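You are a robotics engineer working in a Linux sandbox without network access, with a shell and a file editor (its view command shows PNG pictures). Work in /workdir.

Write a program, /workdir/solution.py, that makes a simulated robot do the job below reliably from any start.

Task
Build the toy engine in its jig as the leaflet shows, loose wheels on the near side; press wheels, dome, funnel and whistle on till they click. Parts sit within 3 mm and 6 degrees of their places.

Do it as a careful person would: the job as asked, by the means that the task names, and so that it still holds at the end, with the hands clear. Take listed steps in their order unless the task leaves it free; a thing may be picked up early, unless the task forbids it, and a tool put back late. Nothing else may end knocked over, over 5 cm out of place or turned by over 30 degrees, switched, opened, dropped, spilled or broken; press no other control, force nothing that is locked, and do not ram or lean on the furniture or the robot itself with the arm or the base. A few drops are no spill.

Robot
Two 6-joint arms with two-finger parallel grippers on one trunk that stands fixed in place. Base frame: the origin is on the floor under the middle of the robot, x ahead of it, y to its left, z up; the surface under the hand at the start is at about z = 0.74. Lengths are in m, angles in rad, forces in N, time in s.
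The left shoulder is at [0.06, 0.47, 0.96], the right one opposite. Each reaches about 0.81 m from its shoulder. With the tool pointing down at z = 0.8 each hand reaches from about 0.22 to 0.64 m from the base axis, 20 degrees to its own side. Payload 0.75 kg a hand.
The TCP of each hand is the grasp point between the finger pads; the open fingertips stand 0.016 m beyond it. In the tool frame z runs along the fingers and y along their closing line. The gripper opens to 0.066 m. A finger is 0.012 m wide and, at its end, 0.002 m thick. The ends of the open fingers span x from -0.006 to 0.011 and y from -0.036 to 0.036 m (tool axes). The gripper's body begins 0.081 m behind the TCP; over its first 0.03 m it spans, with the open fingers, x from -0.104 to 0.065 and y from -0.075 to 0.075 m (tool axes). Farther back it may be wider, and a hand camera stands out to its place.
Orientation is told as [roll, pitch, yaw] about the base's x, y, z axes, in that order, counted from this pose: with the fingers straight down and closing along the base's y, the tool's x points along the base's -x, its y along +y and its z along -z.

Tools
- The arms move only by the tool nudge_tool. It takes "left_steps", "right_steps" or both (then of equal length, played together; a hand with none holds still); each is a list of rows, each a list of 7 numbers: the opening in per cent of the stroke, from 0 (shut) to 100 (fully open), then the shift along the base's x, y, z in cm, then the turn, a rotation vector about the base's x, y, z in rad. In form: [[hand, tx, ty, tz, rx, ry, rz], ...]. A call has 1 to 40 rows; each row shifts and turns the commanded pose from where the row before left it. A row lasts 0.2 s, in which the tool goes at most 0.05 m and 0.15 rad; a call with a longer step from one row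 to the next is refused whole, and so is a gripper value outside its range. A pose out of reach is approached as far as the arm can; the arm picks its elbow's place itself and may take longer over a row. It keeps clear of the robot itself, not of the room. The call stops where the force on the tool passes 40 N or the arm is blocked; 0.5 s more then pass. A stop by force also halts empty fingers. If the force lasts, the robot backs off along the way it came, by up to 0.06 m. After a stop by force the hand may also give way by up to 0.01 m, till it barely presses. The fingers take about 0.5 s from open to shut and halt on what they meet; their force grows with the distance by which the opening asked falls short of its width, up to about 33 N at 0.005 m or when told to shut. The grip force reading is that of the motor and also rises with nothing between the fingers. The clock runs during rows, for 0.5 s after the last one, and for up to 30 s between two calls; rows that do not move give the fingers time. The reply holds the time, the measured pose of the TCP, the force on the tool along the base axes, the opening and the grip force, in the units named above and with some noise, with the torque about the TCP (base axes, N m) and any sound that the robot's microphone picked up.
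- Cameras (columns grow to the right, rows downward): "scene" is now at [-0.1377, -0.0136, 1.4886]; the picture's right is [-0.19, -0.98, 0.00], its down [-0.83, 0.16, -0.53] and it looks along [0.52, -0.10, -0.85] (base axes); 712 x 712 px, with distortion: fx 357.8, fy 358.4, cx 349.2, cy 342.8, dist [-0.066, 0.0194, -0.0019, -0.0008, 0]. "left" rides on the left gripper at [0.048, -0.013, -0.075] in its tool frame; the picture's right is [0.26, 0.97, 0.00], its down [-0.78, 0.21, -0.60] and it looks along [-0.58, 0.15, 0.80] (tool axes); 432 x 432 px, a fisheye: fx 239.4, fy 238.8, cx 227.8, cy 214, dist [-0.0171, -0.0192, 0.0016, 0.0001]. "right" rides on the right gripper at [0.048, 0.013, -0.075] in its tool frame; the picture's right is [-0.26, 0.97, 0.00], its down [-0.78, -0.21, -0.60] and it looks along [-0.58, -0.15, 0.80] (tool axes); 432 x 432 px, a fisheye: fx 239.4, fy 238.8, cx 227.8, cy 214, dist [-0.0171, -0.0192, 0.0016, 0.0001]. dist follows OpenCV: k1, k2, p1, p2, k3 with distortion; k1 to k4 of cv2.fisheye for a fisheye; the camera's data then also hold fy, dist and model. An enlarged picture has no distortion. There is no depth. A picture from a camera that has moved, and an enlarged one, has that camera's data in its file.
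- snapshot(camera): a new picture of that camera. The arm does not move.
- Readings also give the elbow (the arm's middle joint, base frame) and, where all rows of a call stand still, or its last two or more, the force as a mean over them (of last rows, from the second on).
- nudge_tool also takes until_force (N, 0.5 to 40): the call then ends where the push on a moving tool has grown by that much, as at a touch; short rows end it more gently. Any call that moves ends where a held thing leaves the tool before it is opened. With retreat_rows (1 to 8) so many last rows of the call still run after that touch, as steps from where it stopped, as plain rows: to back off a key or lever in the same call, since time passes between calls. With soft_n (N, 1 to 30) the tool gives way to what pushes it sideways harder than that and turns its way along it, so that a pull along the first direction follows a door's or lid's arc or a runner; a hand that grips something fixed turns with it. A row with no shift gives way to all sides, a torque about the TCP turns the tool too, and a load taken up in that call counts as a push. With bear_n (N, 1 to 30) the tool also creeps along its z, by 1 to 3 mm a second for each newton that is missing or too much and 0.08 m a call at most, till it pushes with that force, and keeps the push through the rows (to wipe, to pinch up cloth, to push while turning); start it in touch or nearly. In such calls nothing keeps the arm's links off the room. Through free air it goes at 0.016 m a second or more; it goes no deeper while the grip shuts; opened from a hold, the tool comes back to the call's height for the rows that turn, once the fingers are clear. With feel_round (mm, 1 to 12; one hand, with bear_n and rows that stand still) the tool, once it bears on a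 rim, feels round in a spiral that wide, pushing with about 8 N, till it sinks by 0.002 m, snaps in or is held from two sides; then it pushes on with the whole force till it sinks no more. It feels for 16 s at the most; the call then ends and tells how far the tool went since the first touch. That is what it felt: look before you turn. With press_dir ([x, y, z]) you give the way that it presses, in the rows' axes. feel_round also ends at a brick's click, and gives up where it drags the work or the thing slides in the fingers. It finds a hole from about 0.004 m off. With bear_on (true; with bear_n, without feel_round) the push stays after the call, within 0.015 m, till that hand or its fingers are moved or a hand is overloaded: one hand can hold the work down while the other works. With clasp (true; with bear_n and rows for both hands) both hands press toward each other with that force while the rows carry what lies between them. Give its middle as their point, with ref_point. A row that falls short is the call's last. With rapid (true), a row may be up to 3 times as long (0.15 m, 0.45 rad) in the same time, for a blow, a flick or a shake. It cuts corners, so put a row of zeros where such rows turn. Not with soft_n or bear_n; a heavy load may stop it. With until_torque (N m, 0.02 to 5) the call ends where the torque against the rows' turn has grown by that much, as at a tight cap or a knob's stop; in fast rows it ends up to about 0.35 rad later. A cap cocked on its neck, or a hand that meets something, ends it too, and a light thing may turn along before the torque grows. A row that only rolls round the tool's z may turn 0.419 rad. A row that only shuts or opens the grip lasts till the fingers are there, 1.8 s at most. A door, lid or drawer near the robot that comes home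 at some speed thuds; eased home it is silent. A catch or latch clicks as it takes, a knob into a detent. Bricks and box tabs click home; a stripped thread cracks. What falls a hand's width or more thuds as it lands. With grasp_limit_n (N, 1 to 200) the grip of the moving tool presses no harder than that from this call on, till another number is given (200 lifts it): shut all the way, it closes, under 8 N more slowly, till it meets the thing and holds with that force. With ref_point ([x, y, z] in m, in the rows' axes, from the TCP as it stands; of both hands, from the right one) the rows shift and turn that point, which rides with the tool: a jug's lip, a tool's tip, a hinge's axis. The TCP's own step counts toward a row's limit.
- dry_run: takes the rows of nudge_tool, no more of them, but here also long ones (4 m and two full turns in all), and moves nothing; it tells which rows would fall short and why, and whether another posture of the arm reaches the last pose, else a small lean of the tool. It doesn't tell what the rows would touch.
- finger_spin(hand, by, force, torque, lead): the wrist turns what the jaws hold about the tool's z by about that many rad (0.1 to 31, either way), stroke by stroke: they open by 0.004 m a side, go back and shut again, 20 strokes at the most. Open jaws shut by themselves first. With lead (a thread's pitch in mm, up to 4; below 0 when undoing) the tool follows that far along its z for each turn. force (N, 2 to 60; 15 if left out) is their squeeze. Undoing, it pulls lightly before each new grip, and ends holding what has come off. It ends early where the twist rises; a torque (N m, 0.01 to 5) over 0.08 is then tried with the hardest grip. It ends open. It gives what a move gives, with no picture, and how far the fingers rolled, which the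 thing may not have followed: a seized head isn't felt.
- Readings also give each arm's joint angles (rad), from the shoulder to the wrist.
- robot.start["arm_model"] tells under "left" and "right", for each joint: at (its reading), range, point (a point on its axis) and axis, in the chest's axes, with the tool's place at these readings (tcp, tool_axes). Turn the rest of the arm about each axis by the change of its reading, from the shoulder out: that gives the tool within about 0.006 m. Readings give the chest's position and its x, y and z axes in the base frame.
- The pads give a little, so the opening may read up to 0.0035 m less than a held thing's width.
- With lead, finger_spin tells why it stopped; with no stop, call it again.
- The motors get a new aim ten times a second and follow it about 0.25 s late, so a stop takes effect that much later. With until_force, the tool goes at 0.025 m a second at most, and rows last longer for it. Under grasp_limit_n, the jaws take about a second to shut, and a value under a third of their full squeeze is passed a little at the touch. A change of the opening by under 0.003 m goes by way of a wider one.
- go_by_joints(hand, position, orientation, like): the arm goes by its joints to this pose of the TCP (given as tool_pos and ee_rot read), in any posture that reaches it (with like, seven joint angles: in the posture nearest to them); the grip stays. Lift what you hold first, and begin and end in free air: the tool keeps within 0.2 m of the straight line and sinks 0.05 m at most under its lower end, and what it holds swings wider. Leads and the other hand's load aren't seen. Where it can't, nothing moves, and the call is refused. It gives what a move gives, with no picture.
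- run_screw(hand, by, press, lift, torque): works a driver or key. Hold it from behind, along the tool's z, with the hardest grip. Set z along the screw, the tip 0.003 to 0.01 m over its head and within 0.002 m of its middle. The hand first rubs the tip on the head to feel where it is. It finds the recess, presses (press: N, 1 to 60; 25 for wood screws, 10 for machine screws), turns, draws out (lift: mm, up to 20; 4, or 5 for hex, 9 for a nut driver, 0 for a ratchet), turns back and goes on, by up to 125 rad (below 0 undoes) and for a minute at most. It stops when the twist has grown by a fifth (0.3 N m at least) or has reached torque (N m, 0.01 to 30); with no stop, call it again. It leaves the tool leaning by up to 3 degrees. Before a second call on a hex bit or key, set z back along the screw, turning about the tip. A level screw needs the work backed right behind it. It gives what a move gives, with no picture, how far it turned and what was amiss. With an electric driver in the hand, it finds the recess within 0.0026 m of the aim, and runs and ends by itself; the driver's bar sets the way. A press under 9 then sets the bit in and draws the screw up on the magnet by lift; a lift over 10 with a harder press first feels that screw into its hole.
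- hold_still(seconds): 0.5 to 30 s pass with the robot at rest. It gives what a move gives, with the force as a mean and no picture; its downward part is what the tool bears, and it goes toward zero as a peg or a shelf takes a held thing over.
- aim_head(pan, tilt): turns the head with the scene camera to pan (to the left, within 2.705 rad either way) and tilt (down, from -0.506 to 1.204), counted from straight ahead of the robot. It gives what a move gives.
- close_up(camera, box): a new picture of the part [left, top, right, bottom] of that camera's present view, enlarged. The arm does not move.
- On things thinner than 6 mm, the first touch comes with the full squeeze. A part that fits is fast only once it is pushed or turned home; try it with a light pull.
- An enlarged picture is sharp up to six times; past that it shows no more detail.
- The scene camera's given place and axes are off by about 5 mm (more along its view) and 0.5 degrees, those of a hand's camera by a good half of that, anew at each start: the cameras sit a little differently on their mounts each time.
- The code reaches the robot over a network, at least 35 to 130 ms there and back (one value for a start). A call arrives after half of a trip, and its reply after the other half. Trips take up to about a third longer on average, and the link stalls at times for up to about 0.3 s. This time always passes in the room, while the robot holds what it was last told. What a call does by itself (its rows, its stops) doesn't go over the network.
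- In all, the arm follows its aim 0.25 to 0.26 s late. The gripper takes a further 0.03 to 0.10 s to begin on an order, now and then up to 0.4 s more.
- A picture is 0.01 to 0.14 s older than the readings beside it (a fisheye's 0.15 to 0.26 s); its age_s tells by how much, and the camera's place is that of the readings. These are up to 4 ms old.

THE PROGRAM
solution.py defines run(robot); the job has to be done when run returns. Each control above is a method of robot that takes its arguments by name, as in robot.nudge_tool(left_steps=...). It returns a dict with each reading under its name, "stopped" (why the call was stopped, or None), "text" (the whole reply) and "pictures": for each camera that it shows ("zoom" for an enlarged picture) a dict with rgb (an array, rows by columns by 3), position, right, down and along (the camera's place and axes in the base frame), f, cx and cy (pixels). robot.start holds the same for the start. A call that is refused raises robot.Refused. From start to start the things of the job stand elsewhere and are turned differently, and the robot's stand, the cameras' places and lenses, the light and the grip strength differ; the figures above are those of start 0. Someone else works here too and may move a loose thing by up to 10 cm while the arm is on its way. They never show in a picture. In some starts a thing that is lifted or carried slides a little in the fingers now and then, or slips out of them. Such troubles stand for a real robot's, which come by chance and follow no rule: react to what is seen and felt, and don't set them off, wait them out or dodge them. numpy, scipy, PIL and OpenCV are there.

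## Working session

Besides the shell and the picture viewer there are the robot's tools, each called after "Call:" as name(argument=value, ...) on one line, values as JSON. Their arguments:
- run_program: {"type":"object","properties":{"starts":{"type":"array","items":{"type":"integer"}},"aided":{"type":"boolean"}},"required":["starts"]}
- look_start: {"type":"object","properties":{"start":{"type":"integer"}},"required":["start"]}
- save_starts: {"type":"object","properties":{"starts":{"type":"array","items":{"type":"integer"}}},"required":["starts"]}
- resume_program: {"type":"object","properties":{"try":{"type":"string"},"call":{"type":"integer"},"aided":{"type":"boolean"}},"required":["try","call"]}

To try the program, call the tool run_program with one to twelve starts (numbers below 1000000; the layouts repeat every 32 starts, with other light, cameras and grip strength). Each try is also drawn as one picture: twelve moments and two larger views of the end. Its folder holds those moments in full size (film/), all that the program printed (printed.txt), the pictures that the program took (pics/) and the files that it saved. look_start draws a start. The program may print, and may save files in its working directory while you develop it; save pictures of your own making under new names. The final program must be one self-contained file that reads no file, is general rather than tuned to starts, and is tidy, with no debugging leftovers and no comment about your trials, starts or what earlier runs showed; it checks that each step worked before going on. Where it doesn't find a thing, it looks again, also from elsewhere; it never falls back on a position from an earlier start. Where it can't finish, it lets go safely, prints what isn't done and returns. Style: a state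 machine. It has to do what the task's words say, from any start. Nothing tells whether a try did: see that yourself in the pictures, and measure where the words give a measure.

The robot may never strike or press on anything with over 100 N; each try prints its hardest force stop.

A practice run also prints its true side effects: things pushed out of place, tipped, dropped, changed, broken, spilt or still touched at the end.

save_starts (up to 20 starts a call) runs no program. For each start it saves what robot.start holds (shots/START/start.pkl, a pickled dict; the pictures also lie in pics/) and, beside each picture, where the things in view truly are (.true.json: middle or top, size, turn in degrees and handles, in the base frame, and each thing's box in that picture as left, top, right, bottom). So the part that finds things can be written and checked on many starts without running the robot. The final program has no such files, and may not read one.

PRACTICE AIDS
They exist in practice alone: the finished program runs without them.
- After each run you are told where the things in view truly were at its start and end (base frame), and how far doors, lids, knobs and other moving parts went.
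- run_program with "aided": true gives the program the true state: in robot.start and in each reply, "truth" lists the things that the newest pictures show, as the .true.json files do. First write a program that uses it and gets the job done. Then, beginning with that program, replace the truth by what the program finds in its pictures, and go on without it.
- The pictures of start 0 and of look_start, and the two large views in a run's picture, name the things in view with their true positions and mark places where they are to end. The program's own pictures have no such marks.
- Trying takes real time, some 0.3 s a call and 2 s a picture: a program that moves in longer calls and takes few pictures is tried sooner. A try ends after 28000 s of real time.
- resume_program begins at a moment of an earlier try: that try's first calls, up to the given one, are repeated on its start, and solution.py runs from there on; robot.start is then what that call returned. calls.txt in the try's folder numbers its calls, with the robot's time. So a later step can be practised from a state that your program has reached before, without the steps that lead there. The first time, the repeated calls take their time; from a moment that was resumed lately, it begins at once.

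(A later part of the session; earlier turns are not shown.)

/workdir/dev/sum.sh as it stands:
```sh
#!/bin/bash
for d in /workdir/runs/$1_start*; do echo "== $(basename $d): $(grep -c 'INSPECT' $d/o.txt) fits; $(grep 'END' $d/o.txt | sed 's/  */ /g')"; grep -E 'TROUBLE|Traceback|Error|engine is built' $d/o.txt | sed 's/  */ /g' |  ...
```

Call:
run_program(starts=[0,1,2,4,7,8,9,10,11,13,14,15], aided=true)

```text
start 0: the program ran to its end; ended at 2393 s after 1861 calls; force stops 0; side effects: none; picture: runs/054_start0/film.png
truly, at the start (base frame, m): wheeled axle middle [0.33, 0.175, 0.773], turned 126.0 degrees; walnut keeper middle [0.328, 0.112, 0.749], turned 113.0 degrees; wheeled axle middle [0.679, 0.133, 0.773], turned 136.0 degrees; walnut keeper middle [0.465, -0.011, 0.749], turned -7.0 degrees; wheeled axle middle [0.462, 0.298, 0.773], turned -92.0 degrees; walnut keeper middle [0.376, -0.132, 0.749], turned 131.0 degrees; yellow buffer beam middle [0.377, -0.068, 0.75], turned 43.0 degrees; yellow buffer beam middle [0.39, 0.045, 0.75], turned 83.0 degrees; walnut footplate middle [0.632, -0.193, 0.745], turned -82.0 degrees; green boiler middle [0.649, -0.425, 0.762], turned 168.0 degrees; black smokebox middle [0.55, -0.584, 0.762], turned 65.0 degrees; blue cab middle [0.379, -0.497, 0.773], turned 81.0 degrees; white cab roof middle [0.382, -0.269, 0.745], turned 114.0 degrees; loose red wheel middle [0.569, -0.018, 0.746], turned 91.0 degrees; loose red wheel middle [0.428, 0.121, 0.746], turned 128.0 degrees; loose red wheel middle [0.596, 0.125, 0.746], turned -84.0 degrees
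truly, at the end (base frame, m): wheeled axle middle [0.481, -0.147, 0.773], turned 90.0 degrees; walnut keeper middle [0.477, -0.199, 0.788], turned -90.0 degrees; wheeled axle middle [0.478, -0.252, 0.773], turned 90.0 degrees; walnut keeper middle [0.478, -0.251, 0.788], turned 90.0 degrees; wheeled axle middle [0.478, -0.2, 0.773], turned -90.0 degrees; walnut keeper middle [0.48, -0.147, 0.788], turned 90.0 degrees; yellow buffer beam middle [0.479, -0.089, 0.788], turned -90.0 degrees; yellow buffer beam middle [0.48, -0.31, 0.788], turned 90.0 degrees; walnut footplate middle [0.48, -0.2, 0.803], turned 90.0 degrees; green boiler middle [0.48, -0.2, 0.83], turned -90.0 degrees; black smokebox middle [0.48, -0.277, 0.83], turned 90.0 degrees; blue cab middle [0.48, -0.122, 0.841], turned 0.0 degrees; white cab roof middle [0.48, -0.122, 0.879], turned 132.0 degrees; loose red wheel middle [0.453, -0.148, 0.773], turned 90.0 degrees; loose red wheel middle [0.451, -0.2, 0.773], turned -90.0 degrees; loose red wheel middle [0.451, -0.252, 0.773], turned -90.0 degrees
Setback: the wheel at +52 mm does not show.
Setback: the axle for the wheel at +52 mm does not show.
Setback: something holds the right hand up.
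Setback: something holds the right hand up.
The engine is built.

start 1: the program ran to its end; ended at 883 s after 619 calls; force stops 0; side effects: none; picture: runs/054_start1/film.png
truly, at the start (base frame, m): wheeled axle middle [0.618, -0.066, 0.773], turned 66.0 degrees; walnut keeper middle [0.584, 0.23, 0.749], turned -10.0 degrees; wheeled axle middle [0.42, 0.122, 0.773], turned -171.0 degrees; walnut keeper middle [0.441, 0.432, 0.749], turned -87.0 degrees; wheeled axle middle [0.446, 0.507, 0.773], turned -6.0 degrees; walnut keeper middle [0.529, 0.46, 0.749], turned -53.0 degrees; yellow buffer beam middle [0.588, 0.051, 0.75], turned 180.0 degrees; yellow buffer beam middle [0.441, 0.275, 0.75], turned -49.0 degrees; walnut footplate middle [0.42, -0.047, 0.745], turned -96.0 degrees; green boiler middle [0.626, -0.235, 0.762], turned 77.0 degrees; black smokebox middle [0.428, -0.427, 0.762], turned 47.0 degrees; blue cab middle [0.465, -0.223, 0.773], turned -142.0 degrees; white cab roof middle [0.732, -0.426, 0.745], turned -164.0 degrees; loose red wheel middle [0.65, 0.076, 0.746], turned 140.0 degrees; loose red wheel middle [0.633, 0.339, 0.746], turned -63.0 degrees; loose red wheel middle [0.52, 0.303, 0.746], turned -105.0 degrees
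truly, at the end (base frame, m): wheeled axle middle [0.532, -0.053, 0.773], turned 90.0 degrees; walnut keeper middle [0.584, 0.23, 0.749], turned -10.0 degrees; wheeled axle middle [0.534, -0.002, 0.773], turned 90.0 degrees; walnut keeper middle [0.441, 0.432, 0.749], turned -87.0 degrees; wheeled axle middle [0.532, 0.051, 0.773], turned -91.0 degrees; walnut keeper middle [0.529, 0.46, 0.749], turned -53.0 degrees; yellow buffer beam middle [0.607, 0.122, 0.75], turned 169.0 degrees; yellow buffer beam middle [0.441, 0.275, 0.75], turned -49.0 degrees; walnut footplate middle [0.421, -0.044, 0.745], turned -96.0 degrees; green boiler middle [0.626, -0.235, 0.762], turned 77.0 degrees; black smokebox middle [0.428, -0.427, 0.762], turned 47.0 degrees; blue cab middle [0.465, -0.223, 0.773], turned -142.0 degrees; white cab roof middle [0.732, -0.426, 0.745], turned -164.0 degrees; loose red wheel middle [0.505, -0.002, 0.773], turned -90.0 degrees; loose red wheel middle [0.503, -0.053, 0.773], turned -90.0 degrees; loose red wheel middle [0.503, 0.051, 0.772], turned -91.0 degrees
Setback: the wheel at +0 mm does not go home.
CRASH

start 2: the program ran to its end; ended at 1939 s after 1592 calls; force stops 0; side effects: none; picture: runs/054_start2/film.png
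truly, at the start (base frame, m): wheeled axle middle [0.457, 0.4, 0.773], turned 84.0 degrees; walnut keeper middle [0.491, 0.021, 0.749], turned -24.0 degrees; wheeled axle middle [0.237, 0.131, 0.773], turned 111.0 degrees; walnut keeper middle [0.35, 0.175, 0.749], turned 2.0 degrees; wheeled axle middle [0.608, 0.422, 0.773], turned 151.0 degrees; walnut keeper middle [0.245, 0.276, 0.749], turned -30.0 degrees; yellow buffer beam middle [0.511, 0.128, 0.75], turned -133.0 degrees; yellow buffer beam middle [0.439, 0.504, 0.75], turned -76.0 degrees; walnut footplate middle [0.35, -0.026, 0.745], turned 87.0 degrees; green boiler middle [0.519, -0.059, 0.762], turned -2.0 degrees; black smokebox middle [0.432, -0.339, 0.762], turned 95.0 degrees; blue cab middle [0.286, -0.398, 0.773], turned 4.0 degrees; white cab roof middle [0.557, -0.368, 0.745], turned -17.0 degrees; loose red wheel middle [0.626, 0.309, 0.746], turned -55.0 degrees; loose red wheel middle [0.359, 0.344, 0.746], turned 138.0 degrees; loose red wheel middle [0.331, 0.454, 0.746], turned -172.0 degrees
truly, at the end (base frame, m): wheeled axle middle [0.431, 0.051, 0.773], turned 90.0 degrees; wheeled axle middle [0.431, 0.103, 0.773], turned 90.0 degrees; wheeled axle middle [0.43, -0.002, 0.773], turned 90.0 degrees; yellow buffer beam middle [0.43, -0.06, 0.788], turned -89.0 degrees; yellow buffer beam middle [0.43, 0.162, 0.788], turned -91.0 degrees; walnut footplate middle [0.431, 0.05, 0.803], turned -90.0 degrees; green boiler middle [0.43, 0.051, 0.83], turned -90.0 degrees; black smokebox middle [0.43, -0.027, 0.83], turned 90.0 degrees; blue cab middle [0.43, 0.129, 0.841], turned 0.0 degrees; white cab roof middle [0.43, 0.129, 0.879], turned -48.0 degrees; loose red wheel middle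 [0.403, -0.002, 0.773], turned -90.0 degrees; loose red wheel middle [0.403, 0.103, 0.773], turned 90.0 degrees; loose red wheel middle [0.404, 0.051, 0.773], turned 90.0 degrees; yellow dome middle [0.43, 0.025, 0.864], turned -61.0 degrees; black funnel middle [0.43, -0.027, 0.874], turned -32.0 degrees; red whistle middle [0.43, 0.129, 0.898], turned 145.0 degrees
Setback: the keeper has slid too far in the fingers.
Setback: the buffer beam at -110 mm does not go in.
The engine is built.

start 4: the program ran to its end; ended at 1603 s after 1341 calls; force stops 0; side effects: none; picture: runs/054_start4/film.png
truly, at the start (base frame, m): wheeled axle middle [0.247, 0.157, 0.773], turned 136.0 degrees; walnut keeper middle [0.268, -0.26, 0.749], turned 47.0 degrees; wheeled axle middle [0.458, 0.253, 0.773], turned -13.0 degrees; walnut keeper middle [0.398, 0.063, 0.749], turned -20.0 degrees; wheeled axle middle [0.42, 0.345, 0.773], turned 151.0 degrees; walnut keeper middle [0.548, -0.02, 0.749], turned -146.0 degrees; yellow buffer beam middle [0.236, 0.067, 0.75], turned -17.0 degrees; yellow buffer beam middle [0.594, -0.122, 0.75], turned 84.0 degrees; walnut footplate middle [0.324, -0.086, 0.745], turned -95.0 degrees; green boiler middle [0.668, -0.414, 0.762], turned -119.0 degrees; black smokebox middle [0.242, -0.592, 0.762], turned 157.0 degrees; blue cab middle [0.583, -0.182, 0.773], turned -75.0 degrees; white cab roof middle [0.489, -0.497, 0.745], turned 30.0 degrees; loose red wheel middle [0.506, 0.12, 0.746], turned 81.0 degrees; loose red wheel middle [0.333, 0.111, 0.746], turned -104.0 degrees; loose red wheel middle [0.578, 0.094, 0.746], turned -13.0 degrees
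truly, at the end (base frame, m): wheeled axle middle [0.431, -0.097, 0.773], turned -90.0 degrees; walnut keeper middle [0.431, -0.097, 0.788], turned -90.0 degrees; wheeled axle middle [0.43, -0.201, 0.773], turned 90.0 degrees; walnut keeper middle [0.428, -0.149, 0.788], turned -90.0 degrees; wheeled axle middle [0.429, -0.149, 0.773], turned -90.0 degrees; walnut keeper middle [0.43, -0.201, 0.788], turned -90.0 degrees; yellow buffer beam middle [0.429, -0.038, 0.788], turned 91.0 degrees; yellow buffer beam middle [0.43, -0.26, 0.788], turned 90.0 degrees; walnut footplate middle [0.43, -0.149, 0.803], turned -90.0 degrees; green boiler middle [0.429, -0.149, 0.83], turned 90.0 degrees; black smokebox middle [0.43, -0.227, 0.83], turned 90.0 degrees; blue cab middle [0.43, -0.071, 0.841], turned -1.0 degrees; white cab roof middle [0.429, -0.071, 0.879], turned 124.0 degrees; loose red wheel middle [0.403, -0.097, 0.773], turned -90.0 degrees; loose red wheel middle [0.402, -0.149, 0.773], turned -90.0 degrees; loose red wheel middle [0.403, -0.201, 0.773], turned 90.0 degrees
The engine is built.

start 7: the program ran to its end; ended at 1847 s after 1424 calls; force stops 0; side effects: none; picture: runs/054_start7/film.png
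truly, at the start (base frame, m): wheeled axle middle [0.311, 0.381, 0.773], turned -77.0 degrees; walnut keeper middle [0.563, 0.323, 0.749], turned -35.0 degrees; wheeled axle middle [0.55, 0.216, 0.773], turned -31.0 degrees; walnut keeper middle [0.568, 0.38, 0.749], turned 115.0 degrees; wheeled axle middle [0.71, 0.392, 0.773], turned 23.0 degrees; walnut keeper middle [0.621, 0.316, 0.749], turned -14.0 degrees; yellow buffer beam middle [0.291, 0.584, 0.75], turned -118.0 degrees; yellow buffer beam middle [0.392, 0.174, 0.75], turned -170.0 degrees; walnut footplate middle [0.303, 0.012, 0.745], turned -94.0 degrees; green boiler middle [0.611, 0.115, 0.762], turned 127.0 degrees; black smokebox middle [0.591, -0.149, 0.762], turned 48.0 degrees; blue cab middle [0.333, -0.376, 0.773], turned 179.0 degrees; white cab roof middle [0.604, -0.339, 0.745], turned 136.0 degrees; loose red wheel middle [0.4, 0.268, 0.746], turned -57.0 degrees; loose red wheel middle [0.423, 0.356, 0.746], turned 92.0 degrees; loose red wheel middle [0.51, 0.437, 0.746], turned 15.0 degrees
truly, at the end (base frame, m): wheeled axle middle [0.48, 0.151, 0.773], turned -91.0 degrees; wheeled axle middle [0.479, 0.099, 0.773], turned -90.0 degrees; wheeled axle middle [0.48, 0.047, 0.773], turned -90.0 degrees; yellow buffer beam middle [0.48, 0.21, 0.788], turned -90.0 degrees; yellow buffer beam middle [0.479, -0.011, 0.788], turned 90.0 degrees; walnut footplate middle [0.479, 0.099, 0.803], turned 90.0 degrees; green boiler middle [0.479, 0.099, 0.83], turned 90.0 degrees; black smokebox middle [0.479, 0.021, 0.83], turned 90.0 degrees; blue cab middle [0.48, 0.177, 0.841], turned 90.0 degrees; white cab roof middle [0.479, 0.177, 0.879], turned -119.0 degrees; loose red wheel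 middle [0.453, 0.047, 0.773], turned 89.0 degrees; loose red wheel middle [0.452, 0.099, 0.773], turned 90.0 degrees; loose red wheel middle [0.453, 0.152, 0.773], turned -91.0 degrees; yellow dome middle [0.479, 0.073, 0.864], turned -136.0 degrees; black funnel middle [0.479, 0.021, 0.874], turned -127.0 degrees; red whistle middle [0.48, 0.177, 0.898], turned -150.0 degrees
Setback: the axle is not where it was.
Setback: the axle for the wheel at -52 mm does not show.
The engine is built.

start 8: the program ran to its end; ended at 1413 s after 972 calls; force stops 0; side effects: en axle1 is still touched; picture: runs/054_start8/film.png
truly, at the start (base frame, m): wheeled axle middle [0.541, 0.361, 0.773], turned 130.0 degrees; walnut keeper middle [0.523, 0.16, 0.749], turned 174.0 degrees; wheeled axle middle [0.402, 0.193, 0.773], turned 144.0 degrees; walnut keeper middle [0.232, 0.18, 0.749], turned 56.0 degrees; wheeled axle middle [0.249, 0.266, 0.773], turned -94.0 degrees; walnut keeper middle [0.347, 0.094, 0.749], turned 30.0 degrees; yellow buffer beam middle [0.578, 0.09, 0.75], turned -24.0 degrees; walnut footplate middle [0.311, -0.09, 0.745], turned -103.0 degrees; green boiler middle [0.554, -0.256, 0.762], turned -102.0 degrees; black smokebox middle [0.492, -0.514, 0.762], turned 109.0 degrees; blue cab middle [0.316, -0.393, 0.773], turned 43.0 degrees; white cab roof middle [0.361, -0.278, 0.745], turned 152.0 degrees; loose red wheel middle [0.567, 0.005, 0.746], turned -154.0 degrees; loose red wheel middle [0.581, 0.269, 0.746], turned -10.0 degrees; loose red wheel middle [0.361, 0.287, 0.746], turned -33.0 degrees; yellow dome middle [0.439, -0.254, 0.752], turned 57.0 degrees
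truly, at the end (base frame, m): wheeled axle middle [0.432, -0.102, 0.777], turned 102.0 degrees; walnut keeper middle [0.523, 0.16, 0.749], turned 174.0 degrees; wheeled axle middle [0.431, -0.051, 0.773], turned 90.0 degrees; walnut keeper middle [0.232, 0.18, 0.749], turned 56.0 degrees; wheeled axle middle [0.431, 0.001, 0.773], turned -90.0 degrees; walnut keeper middle [0.347, 0.094, 0.749], turned 30.0 degrees; yellow buffer beam middle [0.469, -0.102, 0.75], turned 163.0 degrees; yellow buffer beam middle [0.578, 0.09, 0.75], turned -24.0 degrees; walnut footplate middle [0.312, -0.099, 0.745], turned -106.0 degrees; green boiler middle [0.554, -0.256, 0.762], turned -102.0 degrees; black smokebox middle [0.492, -0.514, 0.762], turned 109.0 degrees; blue cab middle [0.316, -0.393, 0.773], turned 43.0 degrees; white cab roof middle [0.361, -0.278, 0.745], turned 152.0 degrees; loose red wheel middle [0.4, -0.102, 0.77], turned -113.0 degrees; loose red wheel middle [0.403, 0.001, 0.773], turned -90.0 degrees; loose red wheel middle [0.403, -0.051, 0.773], turned 90.0 degrees
Setback: the left arm was stopped: stopped in row 8 (left hand): the held thing left the tool; the commanded pose is now the measured one.
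Setback: something holds the left hand up.
Setback: something holds the right hand up.
Setback: the wheel is not where it was.
Setback: the wheel is not where it was.
Setback: something holds the right hand up.

start 9: the program ran to its end; ended at 2143 s after 1573 calls; force stops 0; side effects: en keeper3 is still touched; picture: runs/054_start9/film.png
truly, at the start (base frame, m): wheeled axle middle [0.5, -0.075, 0.773], turned 104.0 degrees; walnut keeper middle [0.231, 0.092, 0.749], turned 104.0 degrees; wheeled axle middle [0.265, 0.292, 0.773], turned -165.0 degrees; walnut keeper middle [0.453, 0.183, 0.749], turned 105.0 degrees; wheeled axle middle [0.447, 0.402, 0.773], turned 13.0 degrees; walnut keeper middle [0.498, 0.236, 0.749], turned -51.0 degrees; yellow buffer beam middle [0.291, 0.199, 0.75], turned -139.0 degrees; yellow buffer beam middle [0.355, 0.423, 0.75], turned 75.0 degrees; walnut footplate middle [0.278, -0.145, 0.745], turned -91.0 degrees; green boiler middle [0.568, -0.319, 0.762], turned 9.0 degrees; black smokebox middle [0.252, -0.37, 0.762], turned -126.0 degrees; blue cab middle [0.493, -0.45, 0.773], turned 51.0 degrees; white cab roof middle [0.352, -0.315, 0.745], turned -87.0 degrees; loose red wheel middle [0.494, 0.076, 0.746], turned -79.0 degrees; loose red wheel middle [0.301, 0.108, 0.746], turned -118.0 degrees; loose red wheel middle [0.339, 0.302, 0.746], turned 137.0 degrees
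truly, at the end (base frame, m): wheeled axle middle [0.429, -0.101, 0.773], turned -90.0 degrees; walnut keeper middle [0.431, -0.049, 0.788], turned -90.0 degrees; wheeled axle middle [0.431, -0.049, 0.773], turned -90.0 degrees; walnut keeper middle [0.428, -0.101, 0.788], turned 90.0 degrees; wheeled axle middle [0.43, -0.153, 0.773], turned 90.0 degrees; walnut keeper middle [0.431, -0.154, 0.822], turned -90.0 degrees; yellow buffer beam middle [0.291, 0.199, 0.75], turned -139.0 degrees; yellow buffer beam middle [0.355, 0.423, 0.75], turned 75.0 degrees; walnut footplate middle [0.278, -0.145, 0.745], turned -91.0 degrees; green boiler middle [0.568, -0.319, 0.762], turned 9.0 degrees; black smokebox middle [0.252, -0.37, 0.762], turned -126.0 degrees; blue cab middle [0.493, -0.45, 0.773], turned 51.0 degrees; white cab roof middle [0.352, -0.315, 0.745], turned -87.0 degrees; loose red wheel middle [0.402, -0.153, 0.773], turned -90.0 degrees; loose red wheel middle [0.401, -0.101, 0.773], turned -90.0 degrees; loose red wheel middle [0.404, -0.049, 0.773], turned 90.0 degrees
Setback: the axle is not where it was.
Setback: the wheel at +52 mm does not show.
Setback: the axle for the wheel at +52 mm does not show.
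Setback: the wheel at +52 mm does not show.
Setback: the axle for the wheel at +52 mm does not show.
Setback: the keeper has slid too far in the fingers.

start 10: the program ran to its end; ended at 1858 s after 1503 calls; force stops 0; side effects: none; picture: runs/054_start10/film.png
truly, at the start (base frame, m): wheeled axle middle [0.315, 0.244, 0.773], turned -114.0 degrees; walnut keeper middle [0.575, 0.068, 0.749], turned -42.0 degrees; wheeled axle middle [0.603, 0.321, 0.773], turned -143.0 degrees; walnut keeper middle [0.52, 0.292, 0.749], turned -32.0 degrees; wheeled axle middle [0.466, 0.159, 0.773], turned 66.0 degrees; walnut keeper middle [0.28, -0.015, 0.749], turned 77.0 degrees; yellow buffer beam middle [0.618, -0.002, 0.75], turned -32.0 degrees; yellow buffer beam middle [0.318, 0.135, 0.75], turned -25.0 degrees; walnut footplate middle [0.328, -0.157, 0.745], turned 51.0 degrees; green boiler middle [0.648, -0.107, 0.762], turned -66.0 degrees; black smokebox middle [0.622, -0.389, 0.762], turned -146.0 degrees; blue cab middle [0.508, -0.564, 0.773], turned -6.0 degrees; white cab roof middle [0.531, -0.476, 0.745], turned -163.0 degrees; loose red wheel middle [0.384, 0.157, 0.746], turned 101.0 degrees; loose red wheel middle [0.553, 0.219, 0.746], turned 39.0 degrees; loose red wheel middle [0.443, 0.236, 0.746], turned 18.0 degrees
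truly, at the end (base frame, m): wheeled axle middle [0.48, -0.047, 0.773], turned -90.0 degrees; walnut keeper middle [0.48, -0.099, 0.788], turned -90.0 degrees; wheeled axle middle [0.481, -0.151, 0.773], turned -90.0 degrees; walnut keeper middle [0.479, -0.151, 0.788], turned -90.0 degrees; wheeled axle middle [0.481, -0.1, 0.773], turned -90.0 degrees; walnut keeper middle [0.48, -0.047, 0.788], turned 90.0 degrees; yellow buffer beam middle [0.48, -0.21, 0.788], turned -90.0 degrees; yellow buffer beam middle [0.481, 0.011, 0.788], turned 91.0 degrees; walnut footplate middle [0.48, -0.099, 0.803], turned 90.0 degrees; green boiler middle [0.48, -0.099, 0.83], turned -90.0 degrees; black smokebox middle [0.481, -0.177, 0.83], turned -90.0 degrees; blue cab middle [0.481, -0.021, 0.841], turned -90.0 degrees; white cab roof middle [0.481, -0.021, 0.879], turned 107.0 degrees; loose red wheel middle [0.453, -0.047, 0.773], turned 90.0 degrees; loose red wheel middle [0.452, -0.151, 0.772], turned 90.0 degrees; loose red wheel middle [0.453, -0.1, 0.773], turned 90.0 degrees
The engine is built.

start 11: the program ran to its end; ended at 1675 s after 1410 calls; force stops 0; side effects: none; picture: runs/054_start11/film.png
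truly, at the start (base frame, m): wheeled axle middle [0.569, 0.152, 0.773], turned -45.0 degrees; walnut keeper middle [0.408, 0.356, 0.749], turned -76.0 degrees; wheeled axle middle [0.51, 0.43, 0.773], turned 5.0 degrees; walnut keeper middle [0.483, 0.221, 0.749], turned 180.0 degrees; wheeled axle middle [0.316, 0.269, 0.773], turned 99.0 degrees; walnut keeper middle [0.568, 0.373, 0.749], turned 158.0 degrees; yellow buffer beam middle [0.314, 0.369, 0.75], turned -167.0 degrees; yellow buffer beam middle [0.28, 0.162, 0.75], turned 108.0 degrees; walnut footplate middle [0.272, -0.005, 0.745], turned -87.0 degrees; green boiler middle [0.625, -0.17, 0.762], turned 119.0 degrees; black smokebox middle [0.577, -0.334, 0.762], turned 72.0 degrees; blue cab middle [0.594, -0.048, 0.773], turned -7.0 degrees; white cab roof middle [0.521, -0.157, 0.745], turned 1.0 degrees; loose red wheel middle [0.398, 0.267, 0.746], turned -104.0 degrees; loose red wheel middle [0.487, 0.3, 0.746], turned -89.0 degrees; loose red wheel middle [0.313, 0.511, 0.746], turned 5.0 degrees
truly, at the end (base frame, m): wheeled axle middle [0.429, -0.001, 0.773], turned -90.0 degrees; wheeled axle middle [0.431, 0.05, 0.773], turned 90.0 degrees; wheeled axle middle [0.43, 0.103, 0.773], turned 90.0 degrees; yellow buffer beam middle [0.43, -0.06, 0.788], turned -90.0 degrees; yellow buffer beam middle [0.431, 0.162, 0.788], turned 91.0 degrees; walnut footplate middle [0.431, 0.051, 0.803], turned -90.0 degrees; green boiler middle [0.43, 0.051, 0.83], turned 90.0 degrees; black smokebox middle [0.43, -0.027, 0.83], turned 90.0 degrees; blue cab middle [0.43, 0.129, 0.841], turned -2.0 degrees; white cab roof middle [0.431, 0.129, 0.879], turned -33.0 degrees; loose red wheel middle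 [0.403, 0.103, 0.773], turned -90.0 degrees; loose red wheel middle [0.402, -0.002, 0.773], turned -90.0 degrees; loose red wheel middle [0.404, 0.05, 0.773], turned -90.0 degrees; yellow dome middle [0.431, 0.025, 0.864], turned -16.0 degrees; black funnel middle [0.431, -0.027, 0.874], turned -5.0 degrees; red whistle middle [0.431, 0.129, 0.898], turned 78.0 degrees
Setback: the axle is not where it was.
The engine is built.

start 13: the program ran to its end; ended at 1780 s after 1452 calls; force stops 0; side effects: none; picture: runs/054_start13/film.png
truly, at the start (base frame, m): wheeled axle middle [0.521, 0.085, 0.773], turned 59.0 degrees; walnut keeper middle [0.228, 0.248, 0.749], turned -87.0 degrees; wheeled axle middle [0.607, 0.161, 0.773], turned -73.0 degrees; walnut keeper middle [0.528, -0.009, 0.749], turned 97.0 degrees; wheeled axle middle [0.496, 0.303, 0.773], turned 138.0 degrees; walnut keeper middle [0.396, 0.279, 0.749], turned -31.0 degrees; yellow buffer beam middle [0.3, 0.057, 0.75], turned 52.0 degrees; yellow buffer beam middle [0.231, 0.13, 0.75], turned -135.0 degrees; walnut footplate middle [0.294, -0.124, 0.745], turned 112.0 degrees; green boiler middle [0.502, -0.281, 0.762], turned -173.0 degrees; black smokebox middle [0.332, -0.361, 0.762], turned -68.0 degrees; blue cab middle [0.455, -0.374, 0.773], turned -129.0 degrees; white cab roof middle [0.585, -0.1, 0.745], turned 117.0 degrees; loose red wheel middle [0.313, 0.128, 0.746], turned -58.0 degrees; loose red wheel middle [0.431, 0.155, 0.746], turned 2.0 degrees; loose red wheel middle [0.455, 0.392, 0.746], turned 88.0 degrees
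truly, at the end (base frame, m): wheeled axle middle [0.431, -0.051, 0.773], turned -90.0 degrees; wheeled axle middle [0.43, -0.103, 0.773], turned -90.0 degrees; wheeled axle middle [0.431, 0.002, 0.773], turned 90.0 degrees; yellow buffer beam middle [0.429, 0.06, 0.788], turned 89.0 degrees; yellow buffer beam middle [0.429, -0.161, 0.788], turned -90.0 degrees; walnut footplate middle [0.43, -0.051, 0.803], turned 90.0 degrees; green boiler middle [0.43, -0.051, 0.83], turned 90.0 degrees; black smokebox middle [0.43, -0.128, 0.83], turned -91.0 degrees; blue cab middle [0.43, 0.028, 0.841], turned 89.0 degrees; white cab roof middle [0.43, 0.028, 0.879], turned 166.0 degrees; loose red wheel middle [0.403, 0.002, 0.773], turned 90.0 degrees; loose red wheel middle [0.403, -0.103, 0.773], turned 90.0 degrees; loose red wheel middle [0.403, -0.051, 0.773], turned 90.0 degrees; yellow dome middle [0.429, -0.077, 0.864], turned -18.0 degrees; black funnel middle [0.429, -0.129, 0.874], turned -121.0 degrees; red whistle middle [0.43, 0.027, 0.898], turned -9.0 degrees
Setback: the keeper is not in the fingers as it was.
Setback: something holds the right hand up.
The engine is built.

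start 14: the program ran to its end; ended at 1593 s after 1274 calls; force stops 0; side effects: none; picture: runs/054_start14/film.png
truly, at the start (base frame, m): wheeled axle middle [0.656, 0.237, 0.773], turned 55.0 degrees; walnut keeper middle [0.503, 0.092, 0.749], turned 39.0 degrees; wheeled axle middle [0.31, 0.258, 0.773], turned -109.0 degrees; walnut keeper middle [0.287, 0.071, 0.749], turned -120.0 degrees; wheeled axle middle [0.568, 0.226, 0.773], turned -128.0 degrees; walnut keeper middle [0.389, 0.005, 0.749], turned -29.0 degrees; yellow buffer beam middle [0.324, 0.175, 0.75], turned -150.0 degrees; yellow buffer beam middle [0.556, -0.162, 0.75], turned 6.0 degrees; walnut footplate middle [0.351, -0.226, 0.745], turned 141.0 degrees; green boiler middle [0.58, -0.304, 0.762], turned 128.0 degrees; black smokebox middle [0.484, -0.466, 0.762], turned -126.0 degrees; blue cab middle [0.357, -0.539, 0.773], turned -62.0 degrees; white cab roof middle [0.264, -0.411, 0.745], turned 127.0 degrees; loose red wheel middle [0.584, -0.048, 0.746], turned 68.0 degrees; loose red wheel middle [0.411, 0.136, 0.746], turned -142.0 degrees; loose red wheel middle [0.435, 0.257, 0.746], turned -177.0 degrees
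truly, at the end (base frame, m): wheeled axle middle [0.481, -0.1, 0.773], turned -90.0 degrees; walnut keeper middle [0.48, -0.152, 0.788], turned 90.0 degrees; wheeled axle middle [0.481, -0.048, 0.773], turned -90.0 degrees; walnut keeper middle [0.48, -0.048, 0.788], turned -90.0 degrees; wheeled axle middle [0.481, -0.152, 0.773], turned 90.0 degrees; walnut keeper middle [0.48, -0.1, 0.788], turned 90.0 degrees; yellow buffer beam middle [0.48, 0.01, 0.788], turned -89.0 degrees; yellow buffer beam middle [0.48, -0.21, 0.788], turned 90.0 degrees; walnut footplate middle [0.481, -0.101, 0.803], turned -90.0 degrees; green boiler middle [0.48, -0.1, 0.83], turned 90.0 degrees; black smokebox middle [0.48, -0.179, 0.83], turned -91.0 degrees; blue cab middle [0.48, -0.022, 0.841], turned 180.0 degrees; white cab roof middle [0.48, -0.023, 0.879], turned 17.0 degrees; loose red wheel middle [0.454, -0.152, 0.773], turned 90.0 degrees; loose red wheel middle [0.453, -0.048, 0.773], turned -90.0 degrees; loose red wheel middle [0.454, -0.1, 0.773], turned -90.0 degrees
The engine is built.

start 15: the program ran to its end; ended at 2501 s after 1995 calls; force stops 0; side effects: none; picture: runs/054_start15/film.png
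truly, at the start (base frame, m): wheeled axle middle [0.593, 0.081, 0.773], turned -81.0 degrees; walnut keeper middle [0.597, 0.296, 0.749], turned -66.0 degrees; wheeled axle middle [0.586, 0.161, 0.773], turned -41.0 degrees; walnut keeper middle [0.523, 0.297, 0.749], turned 48.0 degrees; wheeled axle middle [0.355, 0.309, 0.773], turned 142.0 degrees; walnut keeper middle [0.36, 0.229, 0.749], turned -122.0 degrees; yellow buffer beam middle [0.498, 0.426, 0.75], turned 156.0 degrees; yellow buffer beam middle [0.641, 0.357, 0.75], turned 140.0 degrees; walnut footplate middle [0.35, 0.058, 0.745], turned -118.0 degrees; green boiler middle [0.493, -0.326, 0.762], turned -89.0 degrees; black smokebox middle [0.398, -0.147, 0.762], turned -87.0 degrees; blue cab middle [0.562, -0.044, 0.773], turned 74.0 degrees; white cab roof middle [0.268, -0.211, 0.745], turned -147.0 degrees; loose red wheel middle [0.445, 0.223, 0.746], turned 63.0 degrees; loose red wheel middle [0.435, 0.298, 0.746], turned -110.0 degrees; loose red wheel middle [0.293, 0.387, 0.746], turned -101.0 degrees
truly, at the end (base frame, m): wheeled axle middle [0.481, -0.053, 0.773], turned 90.0 degrees; wheeled axle middle [0.481, -0.001, 0.773], turned -90.0 degrees; wheeled axle middle [0.481, 0.051, 0.773], turned -91.0 degrees; yellow buffer beam middle [0.479, -0.112, 0.788], turned -90.0 degrees; yellow buffer beam middle [0.481, 0.11, 0.788], turned 89.0 degrees; walnut footplate middle [0.48, -0.001, 0.803], turned -90.0 degrees; green boiler middle [0.48, -0.001, 0.83], turned -90.0 degrees; black smokebox middle [0.48, -0.079, 0.83], turned -91.0 degrees; blue cab middle [0.481, 0.077, 0.841], turned -89.0 degrees; white cab roof middle [0.48, 0.077, 0.879], turned 30.0 degrees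; loose red wheel middle [0.453, -0.053, 0.773], turned -90.0 degrees; loose red wheel middle [0.454, 0.052, 0.773], turned -91.0 degrees; loose red wheel middle [0.454, -0.001, 0.773], turned -90.0 degrees; yellow dome middle [0.48, -0.027, 0.864], turned -10.0 degrees; black funnel middle [0.48, -0.079, 0.874], turned 126.0 degrees; red whistle middle [0.48, 0.077, 0.898], turned -43.0 degrees
Setback: the wheel at -52 mm does not show.
Setback: the axle for the wheel at -52 mm does not show.
Setback: the keeper at -52 mm does not go in.
The engine is built.
```

```bash
cd /workdir; cat tmp/pt1.txt tmp/pt2.txt | cut -c1-300; bash dev/sum.sh 054 | cut -c1-150; tail -32 runs/054_start1/o.txt | sed 's/  */ /g' | cut -c1-200
```

```text
{'axle': 48, 'wheel': 32, 'keeper': 126, 'buffer beam': 84, 'footplate': 131, 'boiler': 283, 'smokebox': 84, 'cab': 64, 'roof': 32, 'dome': 32, 'funnel': 54, 'whistle': 32} 1.8s
1 [ 0.53 -0.  ] 24s rel 5 ahead 1 clear 0 whe l43>43 2.9+1.1 AHEAD; foo r45>65 1.5+4.1 RAKE buffer beam [16. 78.] dip 70 12s
3 [ 0.53 -0.04] 15s rel 4 ahead 0 clear 0 foo r45>65 1.2+4.9 RAKE buffer beam [  -0. -130.] dip 70 6s; cab r63>63 2.5+4.1
8 [ 0.43 -0.05] 10s rel 1 ahead 0 clear 0 buffer beam none
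9 [ 0.43 -0.11] 14s rel 5 ahead 0 clear 1 fun r0>0 0.0+0.0 CLEAR; whe r36>54 0.7+3.8
10 [ 0.48 -0.09] 17s rel 3 ahead 1 clear 0 foo r30>60 0.4+7.7 RAKE boiler [-54. -11.] dip 90 7s; buf l47>47 4.1+3.3 AHEAD; whe r36>54 0.7+3.6
11 [0.43 0.05] 12s rel 1 ahead 0 clear 0 
12 [ 0.49 -0.01] 49s rel 3 ahead 0 clear 0 foo l30>60 1.1+2.6 RAKE dome [ 40. -97.] dip 90 21s; foo r24>46 0.4+1.5 RAKE dome [30.  6.] dip 70 17s; whe l36>54 0.6+4.7
13 [ 0.43 -0.05] 11s rel 3 ahead 0 clear 0 
{'axle': 48, 'wheel': 32, 'keeper': 126, 'buffer beam': 84, 'footplate': 131, 'boiler': 283, 'smokebox': 84, 'cab': 64, 'roof': 32, 'dome': 32, 'funnel': 54, 'whistle': 32} 1.5s
0 [ 0.48 -0.2 ] 19s rel 3 ahead 1 clear 0 foo r34>34 1.4+0.8 AHEAD; whe r36>65 0.6+4.2
2 [0.43 0.05] 14s rel 2 ahead 0 clear 1 foo r12>12 1.6+0.7 CLEAR
4 [ 0.44 -0.15] 12s rel 3 ahead 0 clear 0 whe r36>54 0.8+4.3
5 [0.42 0.06] 11s rel 1 ahead 0 clear 1 foo l12>12 1.2+0.6 CLEAR
6 [ 0.48 -0.  ] 16s rel 1 ahead 2 clear 0 boi r45>45 3.3+2.2 AHEAD; buf r40>40 4.9+1.6 AHEAD 4s; whe l36>54 0.7+4.1; kee l45>45 1.3+4.1
7 [0.47 0.1 ] 11s rel 2 ahead 0 clear 1 whe l36>54 0.6+3.7; dom l12>12 0.1+0.1 CLEAR
14 [ 0.49 -0.11] 17s rel 3 ahead 0 clear 0 whe l24>67 0.3+4.4; whe r36>54 0.7+3.7
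15 [ 0.48 -0.  ] 18s rel 2 ahead 1 clear 0 cab r47>47 1.5+1.3 AHEAD 8s; whe l36>54 0.6+3.9
== 054_start0: 22 fits; 2392 END calls 1861 views 333 real 2010 cpu 146
 985 TROUBLE the wheel at +52 mm does not show
1172 TROUBLE the axle for the wheel at +52 mm does not show
1560 TROUBLE something holds the right hand up
2234 TROUBLE something holds the right hand up
== 054_start1: 6 fits;  882 END calls 619 views 145 real 864 cpu 77
 845 TROUBLE the wheel at +0 mm does not go home
 882 Traceback (most recent call last):
AttributeError: 'NoneType' object has no attribute 'hand'
== 054_start10: 19 fits; 1857 END calls 1503 views 230 real 1644 cpu 97
== 054_start11: 19 fits; 1675 END calls 1410 views 231 real 1607 cpu 100
 225 TROUBLE the axle is not where it was
== 054_start13: 19 fits; 1780 END calls 1452 views 245 real 1594 cpu 98
1026 TROUBLE the keeper is not in the fingers as it was
1260 TROUBLE something holds the right hand up
== 054_start14: 19 fits; 1592 END calls 1274 views 206 real 1512 cpu 83
== 054_start15: 22 fits; 2501 END calls 1995 views 322 real 2249 cpu 142
 890 TROUBLE the wheel at -52 mm does not show
1068 TROUBLE the axle for the wheel at -52 mm does not show
1696 TROUBLE the keeper at -52 mm does not go in
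== 054_start2: 19 fits; 1939 END calls 1592 views 247 real 1717 cpu 114
 918 TROUBLE the keeper has slid too far in the fingers
1211 TROUBLE the buffer beam at -110 mm does not go in
== 054_start4: 19 fits; 1602 END calls 1341 views 210 real 1484 cpu 89
== 054_start7: 19 fits; 1846 END calls 1424 views 265 real 1663 cpu 108
 238 TROUBLE the axle is not where it was
 615 TROUBLE the axle for the wheel at -52 mm does not show
== 054_start8: 6 fits; 1413 END calls 972 views 229 real 1206 cpu 147
 306 TROUBLE the left arm was stopped: stopped in row 8 (left hand): the held thing left the tool; the commanded pose is now the measured one
 390 TROUBLE something holds the left hand up
 987 TROUBLE something holds the right hand up
1133 TROUBLE the wheel is not where it was
1240 TROUBLE the wheel is not where it was
1413 TROUBLE something holds the right hand up
== 054_start9: 14 fits; 2143 END calls 1573 views 330 real 1784 cpu 160
 183 TROUBLE the axle is not where it was
 946 TROUBLE the wheel at +52 mm does not show
1153 TROUBLE the axle for the wheel at +52 mm does not show
1446 TROUBLE the wheel at +52 mm does not show
1646 TROUBLE the axle for the wheel at +52 mm does not show
2143 TROUBLE the keeper has slid too far in the fingers
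 872 locate wheel v138 0.84/81 True [-0.7 -1.3 -2.1 0. 0. 0. ]
 872 examine the wheel at +52 mm True
 882 survey missing [] fallen []
 882 PRESS call 619 real 864
 882 T before flush [(2, 773, 90), (-27, 773, 90)]
 882 Traceback (most recent call last):
 File "solution.py", line 2683, in run
 job.run(state)
 ~~~~~~~^^^^^^^
 File "solution.py", line 2443, in run
 state = state()
 File "solution.py", line 2671, in g
 try: r=f(self)
 ~^^^^^^
 File "solution.py", line 2534, in press
 self.hands.push_flush(self.world.in_line(AXLE, thing.step))
 ~~~~~~~~~~~~~~~~~~~~~^^^^^^^^^^^^^^^^^^^^^^^^^^^^^^^^^^^^^^
 File "solution.py", line 2723, in push_flush
 try: P('T before flush',TW()); _pf(s,a); P('T after flush',TW())
 ~~~^^^^^
 File "solution.py", line 2343, in push_flush
 if self.poke(axle, np.zeros(3), 0.015, self.along(-X * stroke)) is not None:
 ~~~~~~~~~^^^^^^^^^^^^^^^^^^^^^^^^^^^^^^^^^^^^^^^^^^^^^^^^^^^
 File "solution.py", line 2615, in g
 r=f(self,*a,**k); after(self,r,a,k,*([pre] if after.__defaults__ else [])); return r
 ~~~~~^^^^^^^^^^^^^^^^^^^^^^^^^^^^^^^^^^^^^^^^^^^^^^^^^^^
 File "solution.py", line 2693, in <lambda>
 wrapm(Hands,'poke',lambda s,r,a,k: P(' poke',a[0].step,s.out.hand,round(np.degrees(np.arccos(-s.out.tool[2,2]))),None if r is None else mm(r)))
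 ^^^^^^^^^^
AttributeError: 'NoneType' object has no attribute 'hand'

 882 END calls 619 views 145 real 864 cpu 77
```

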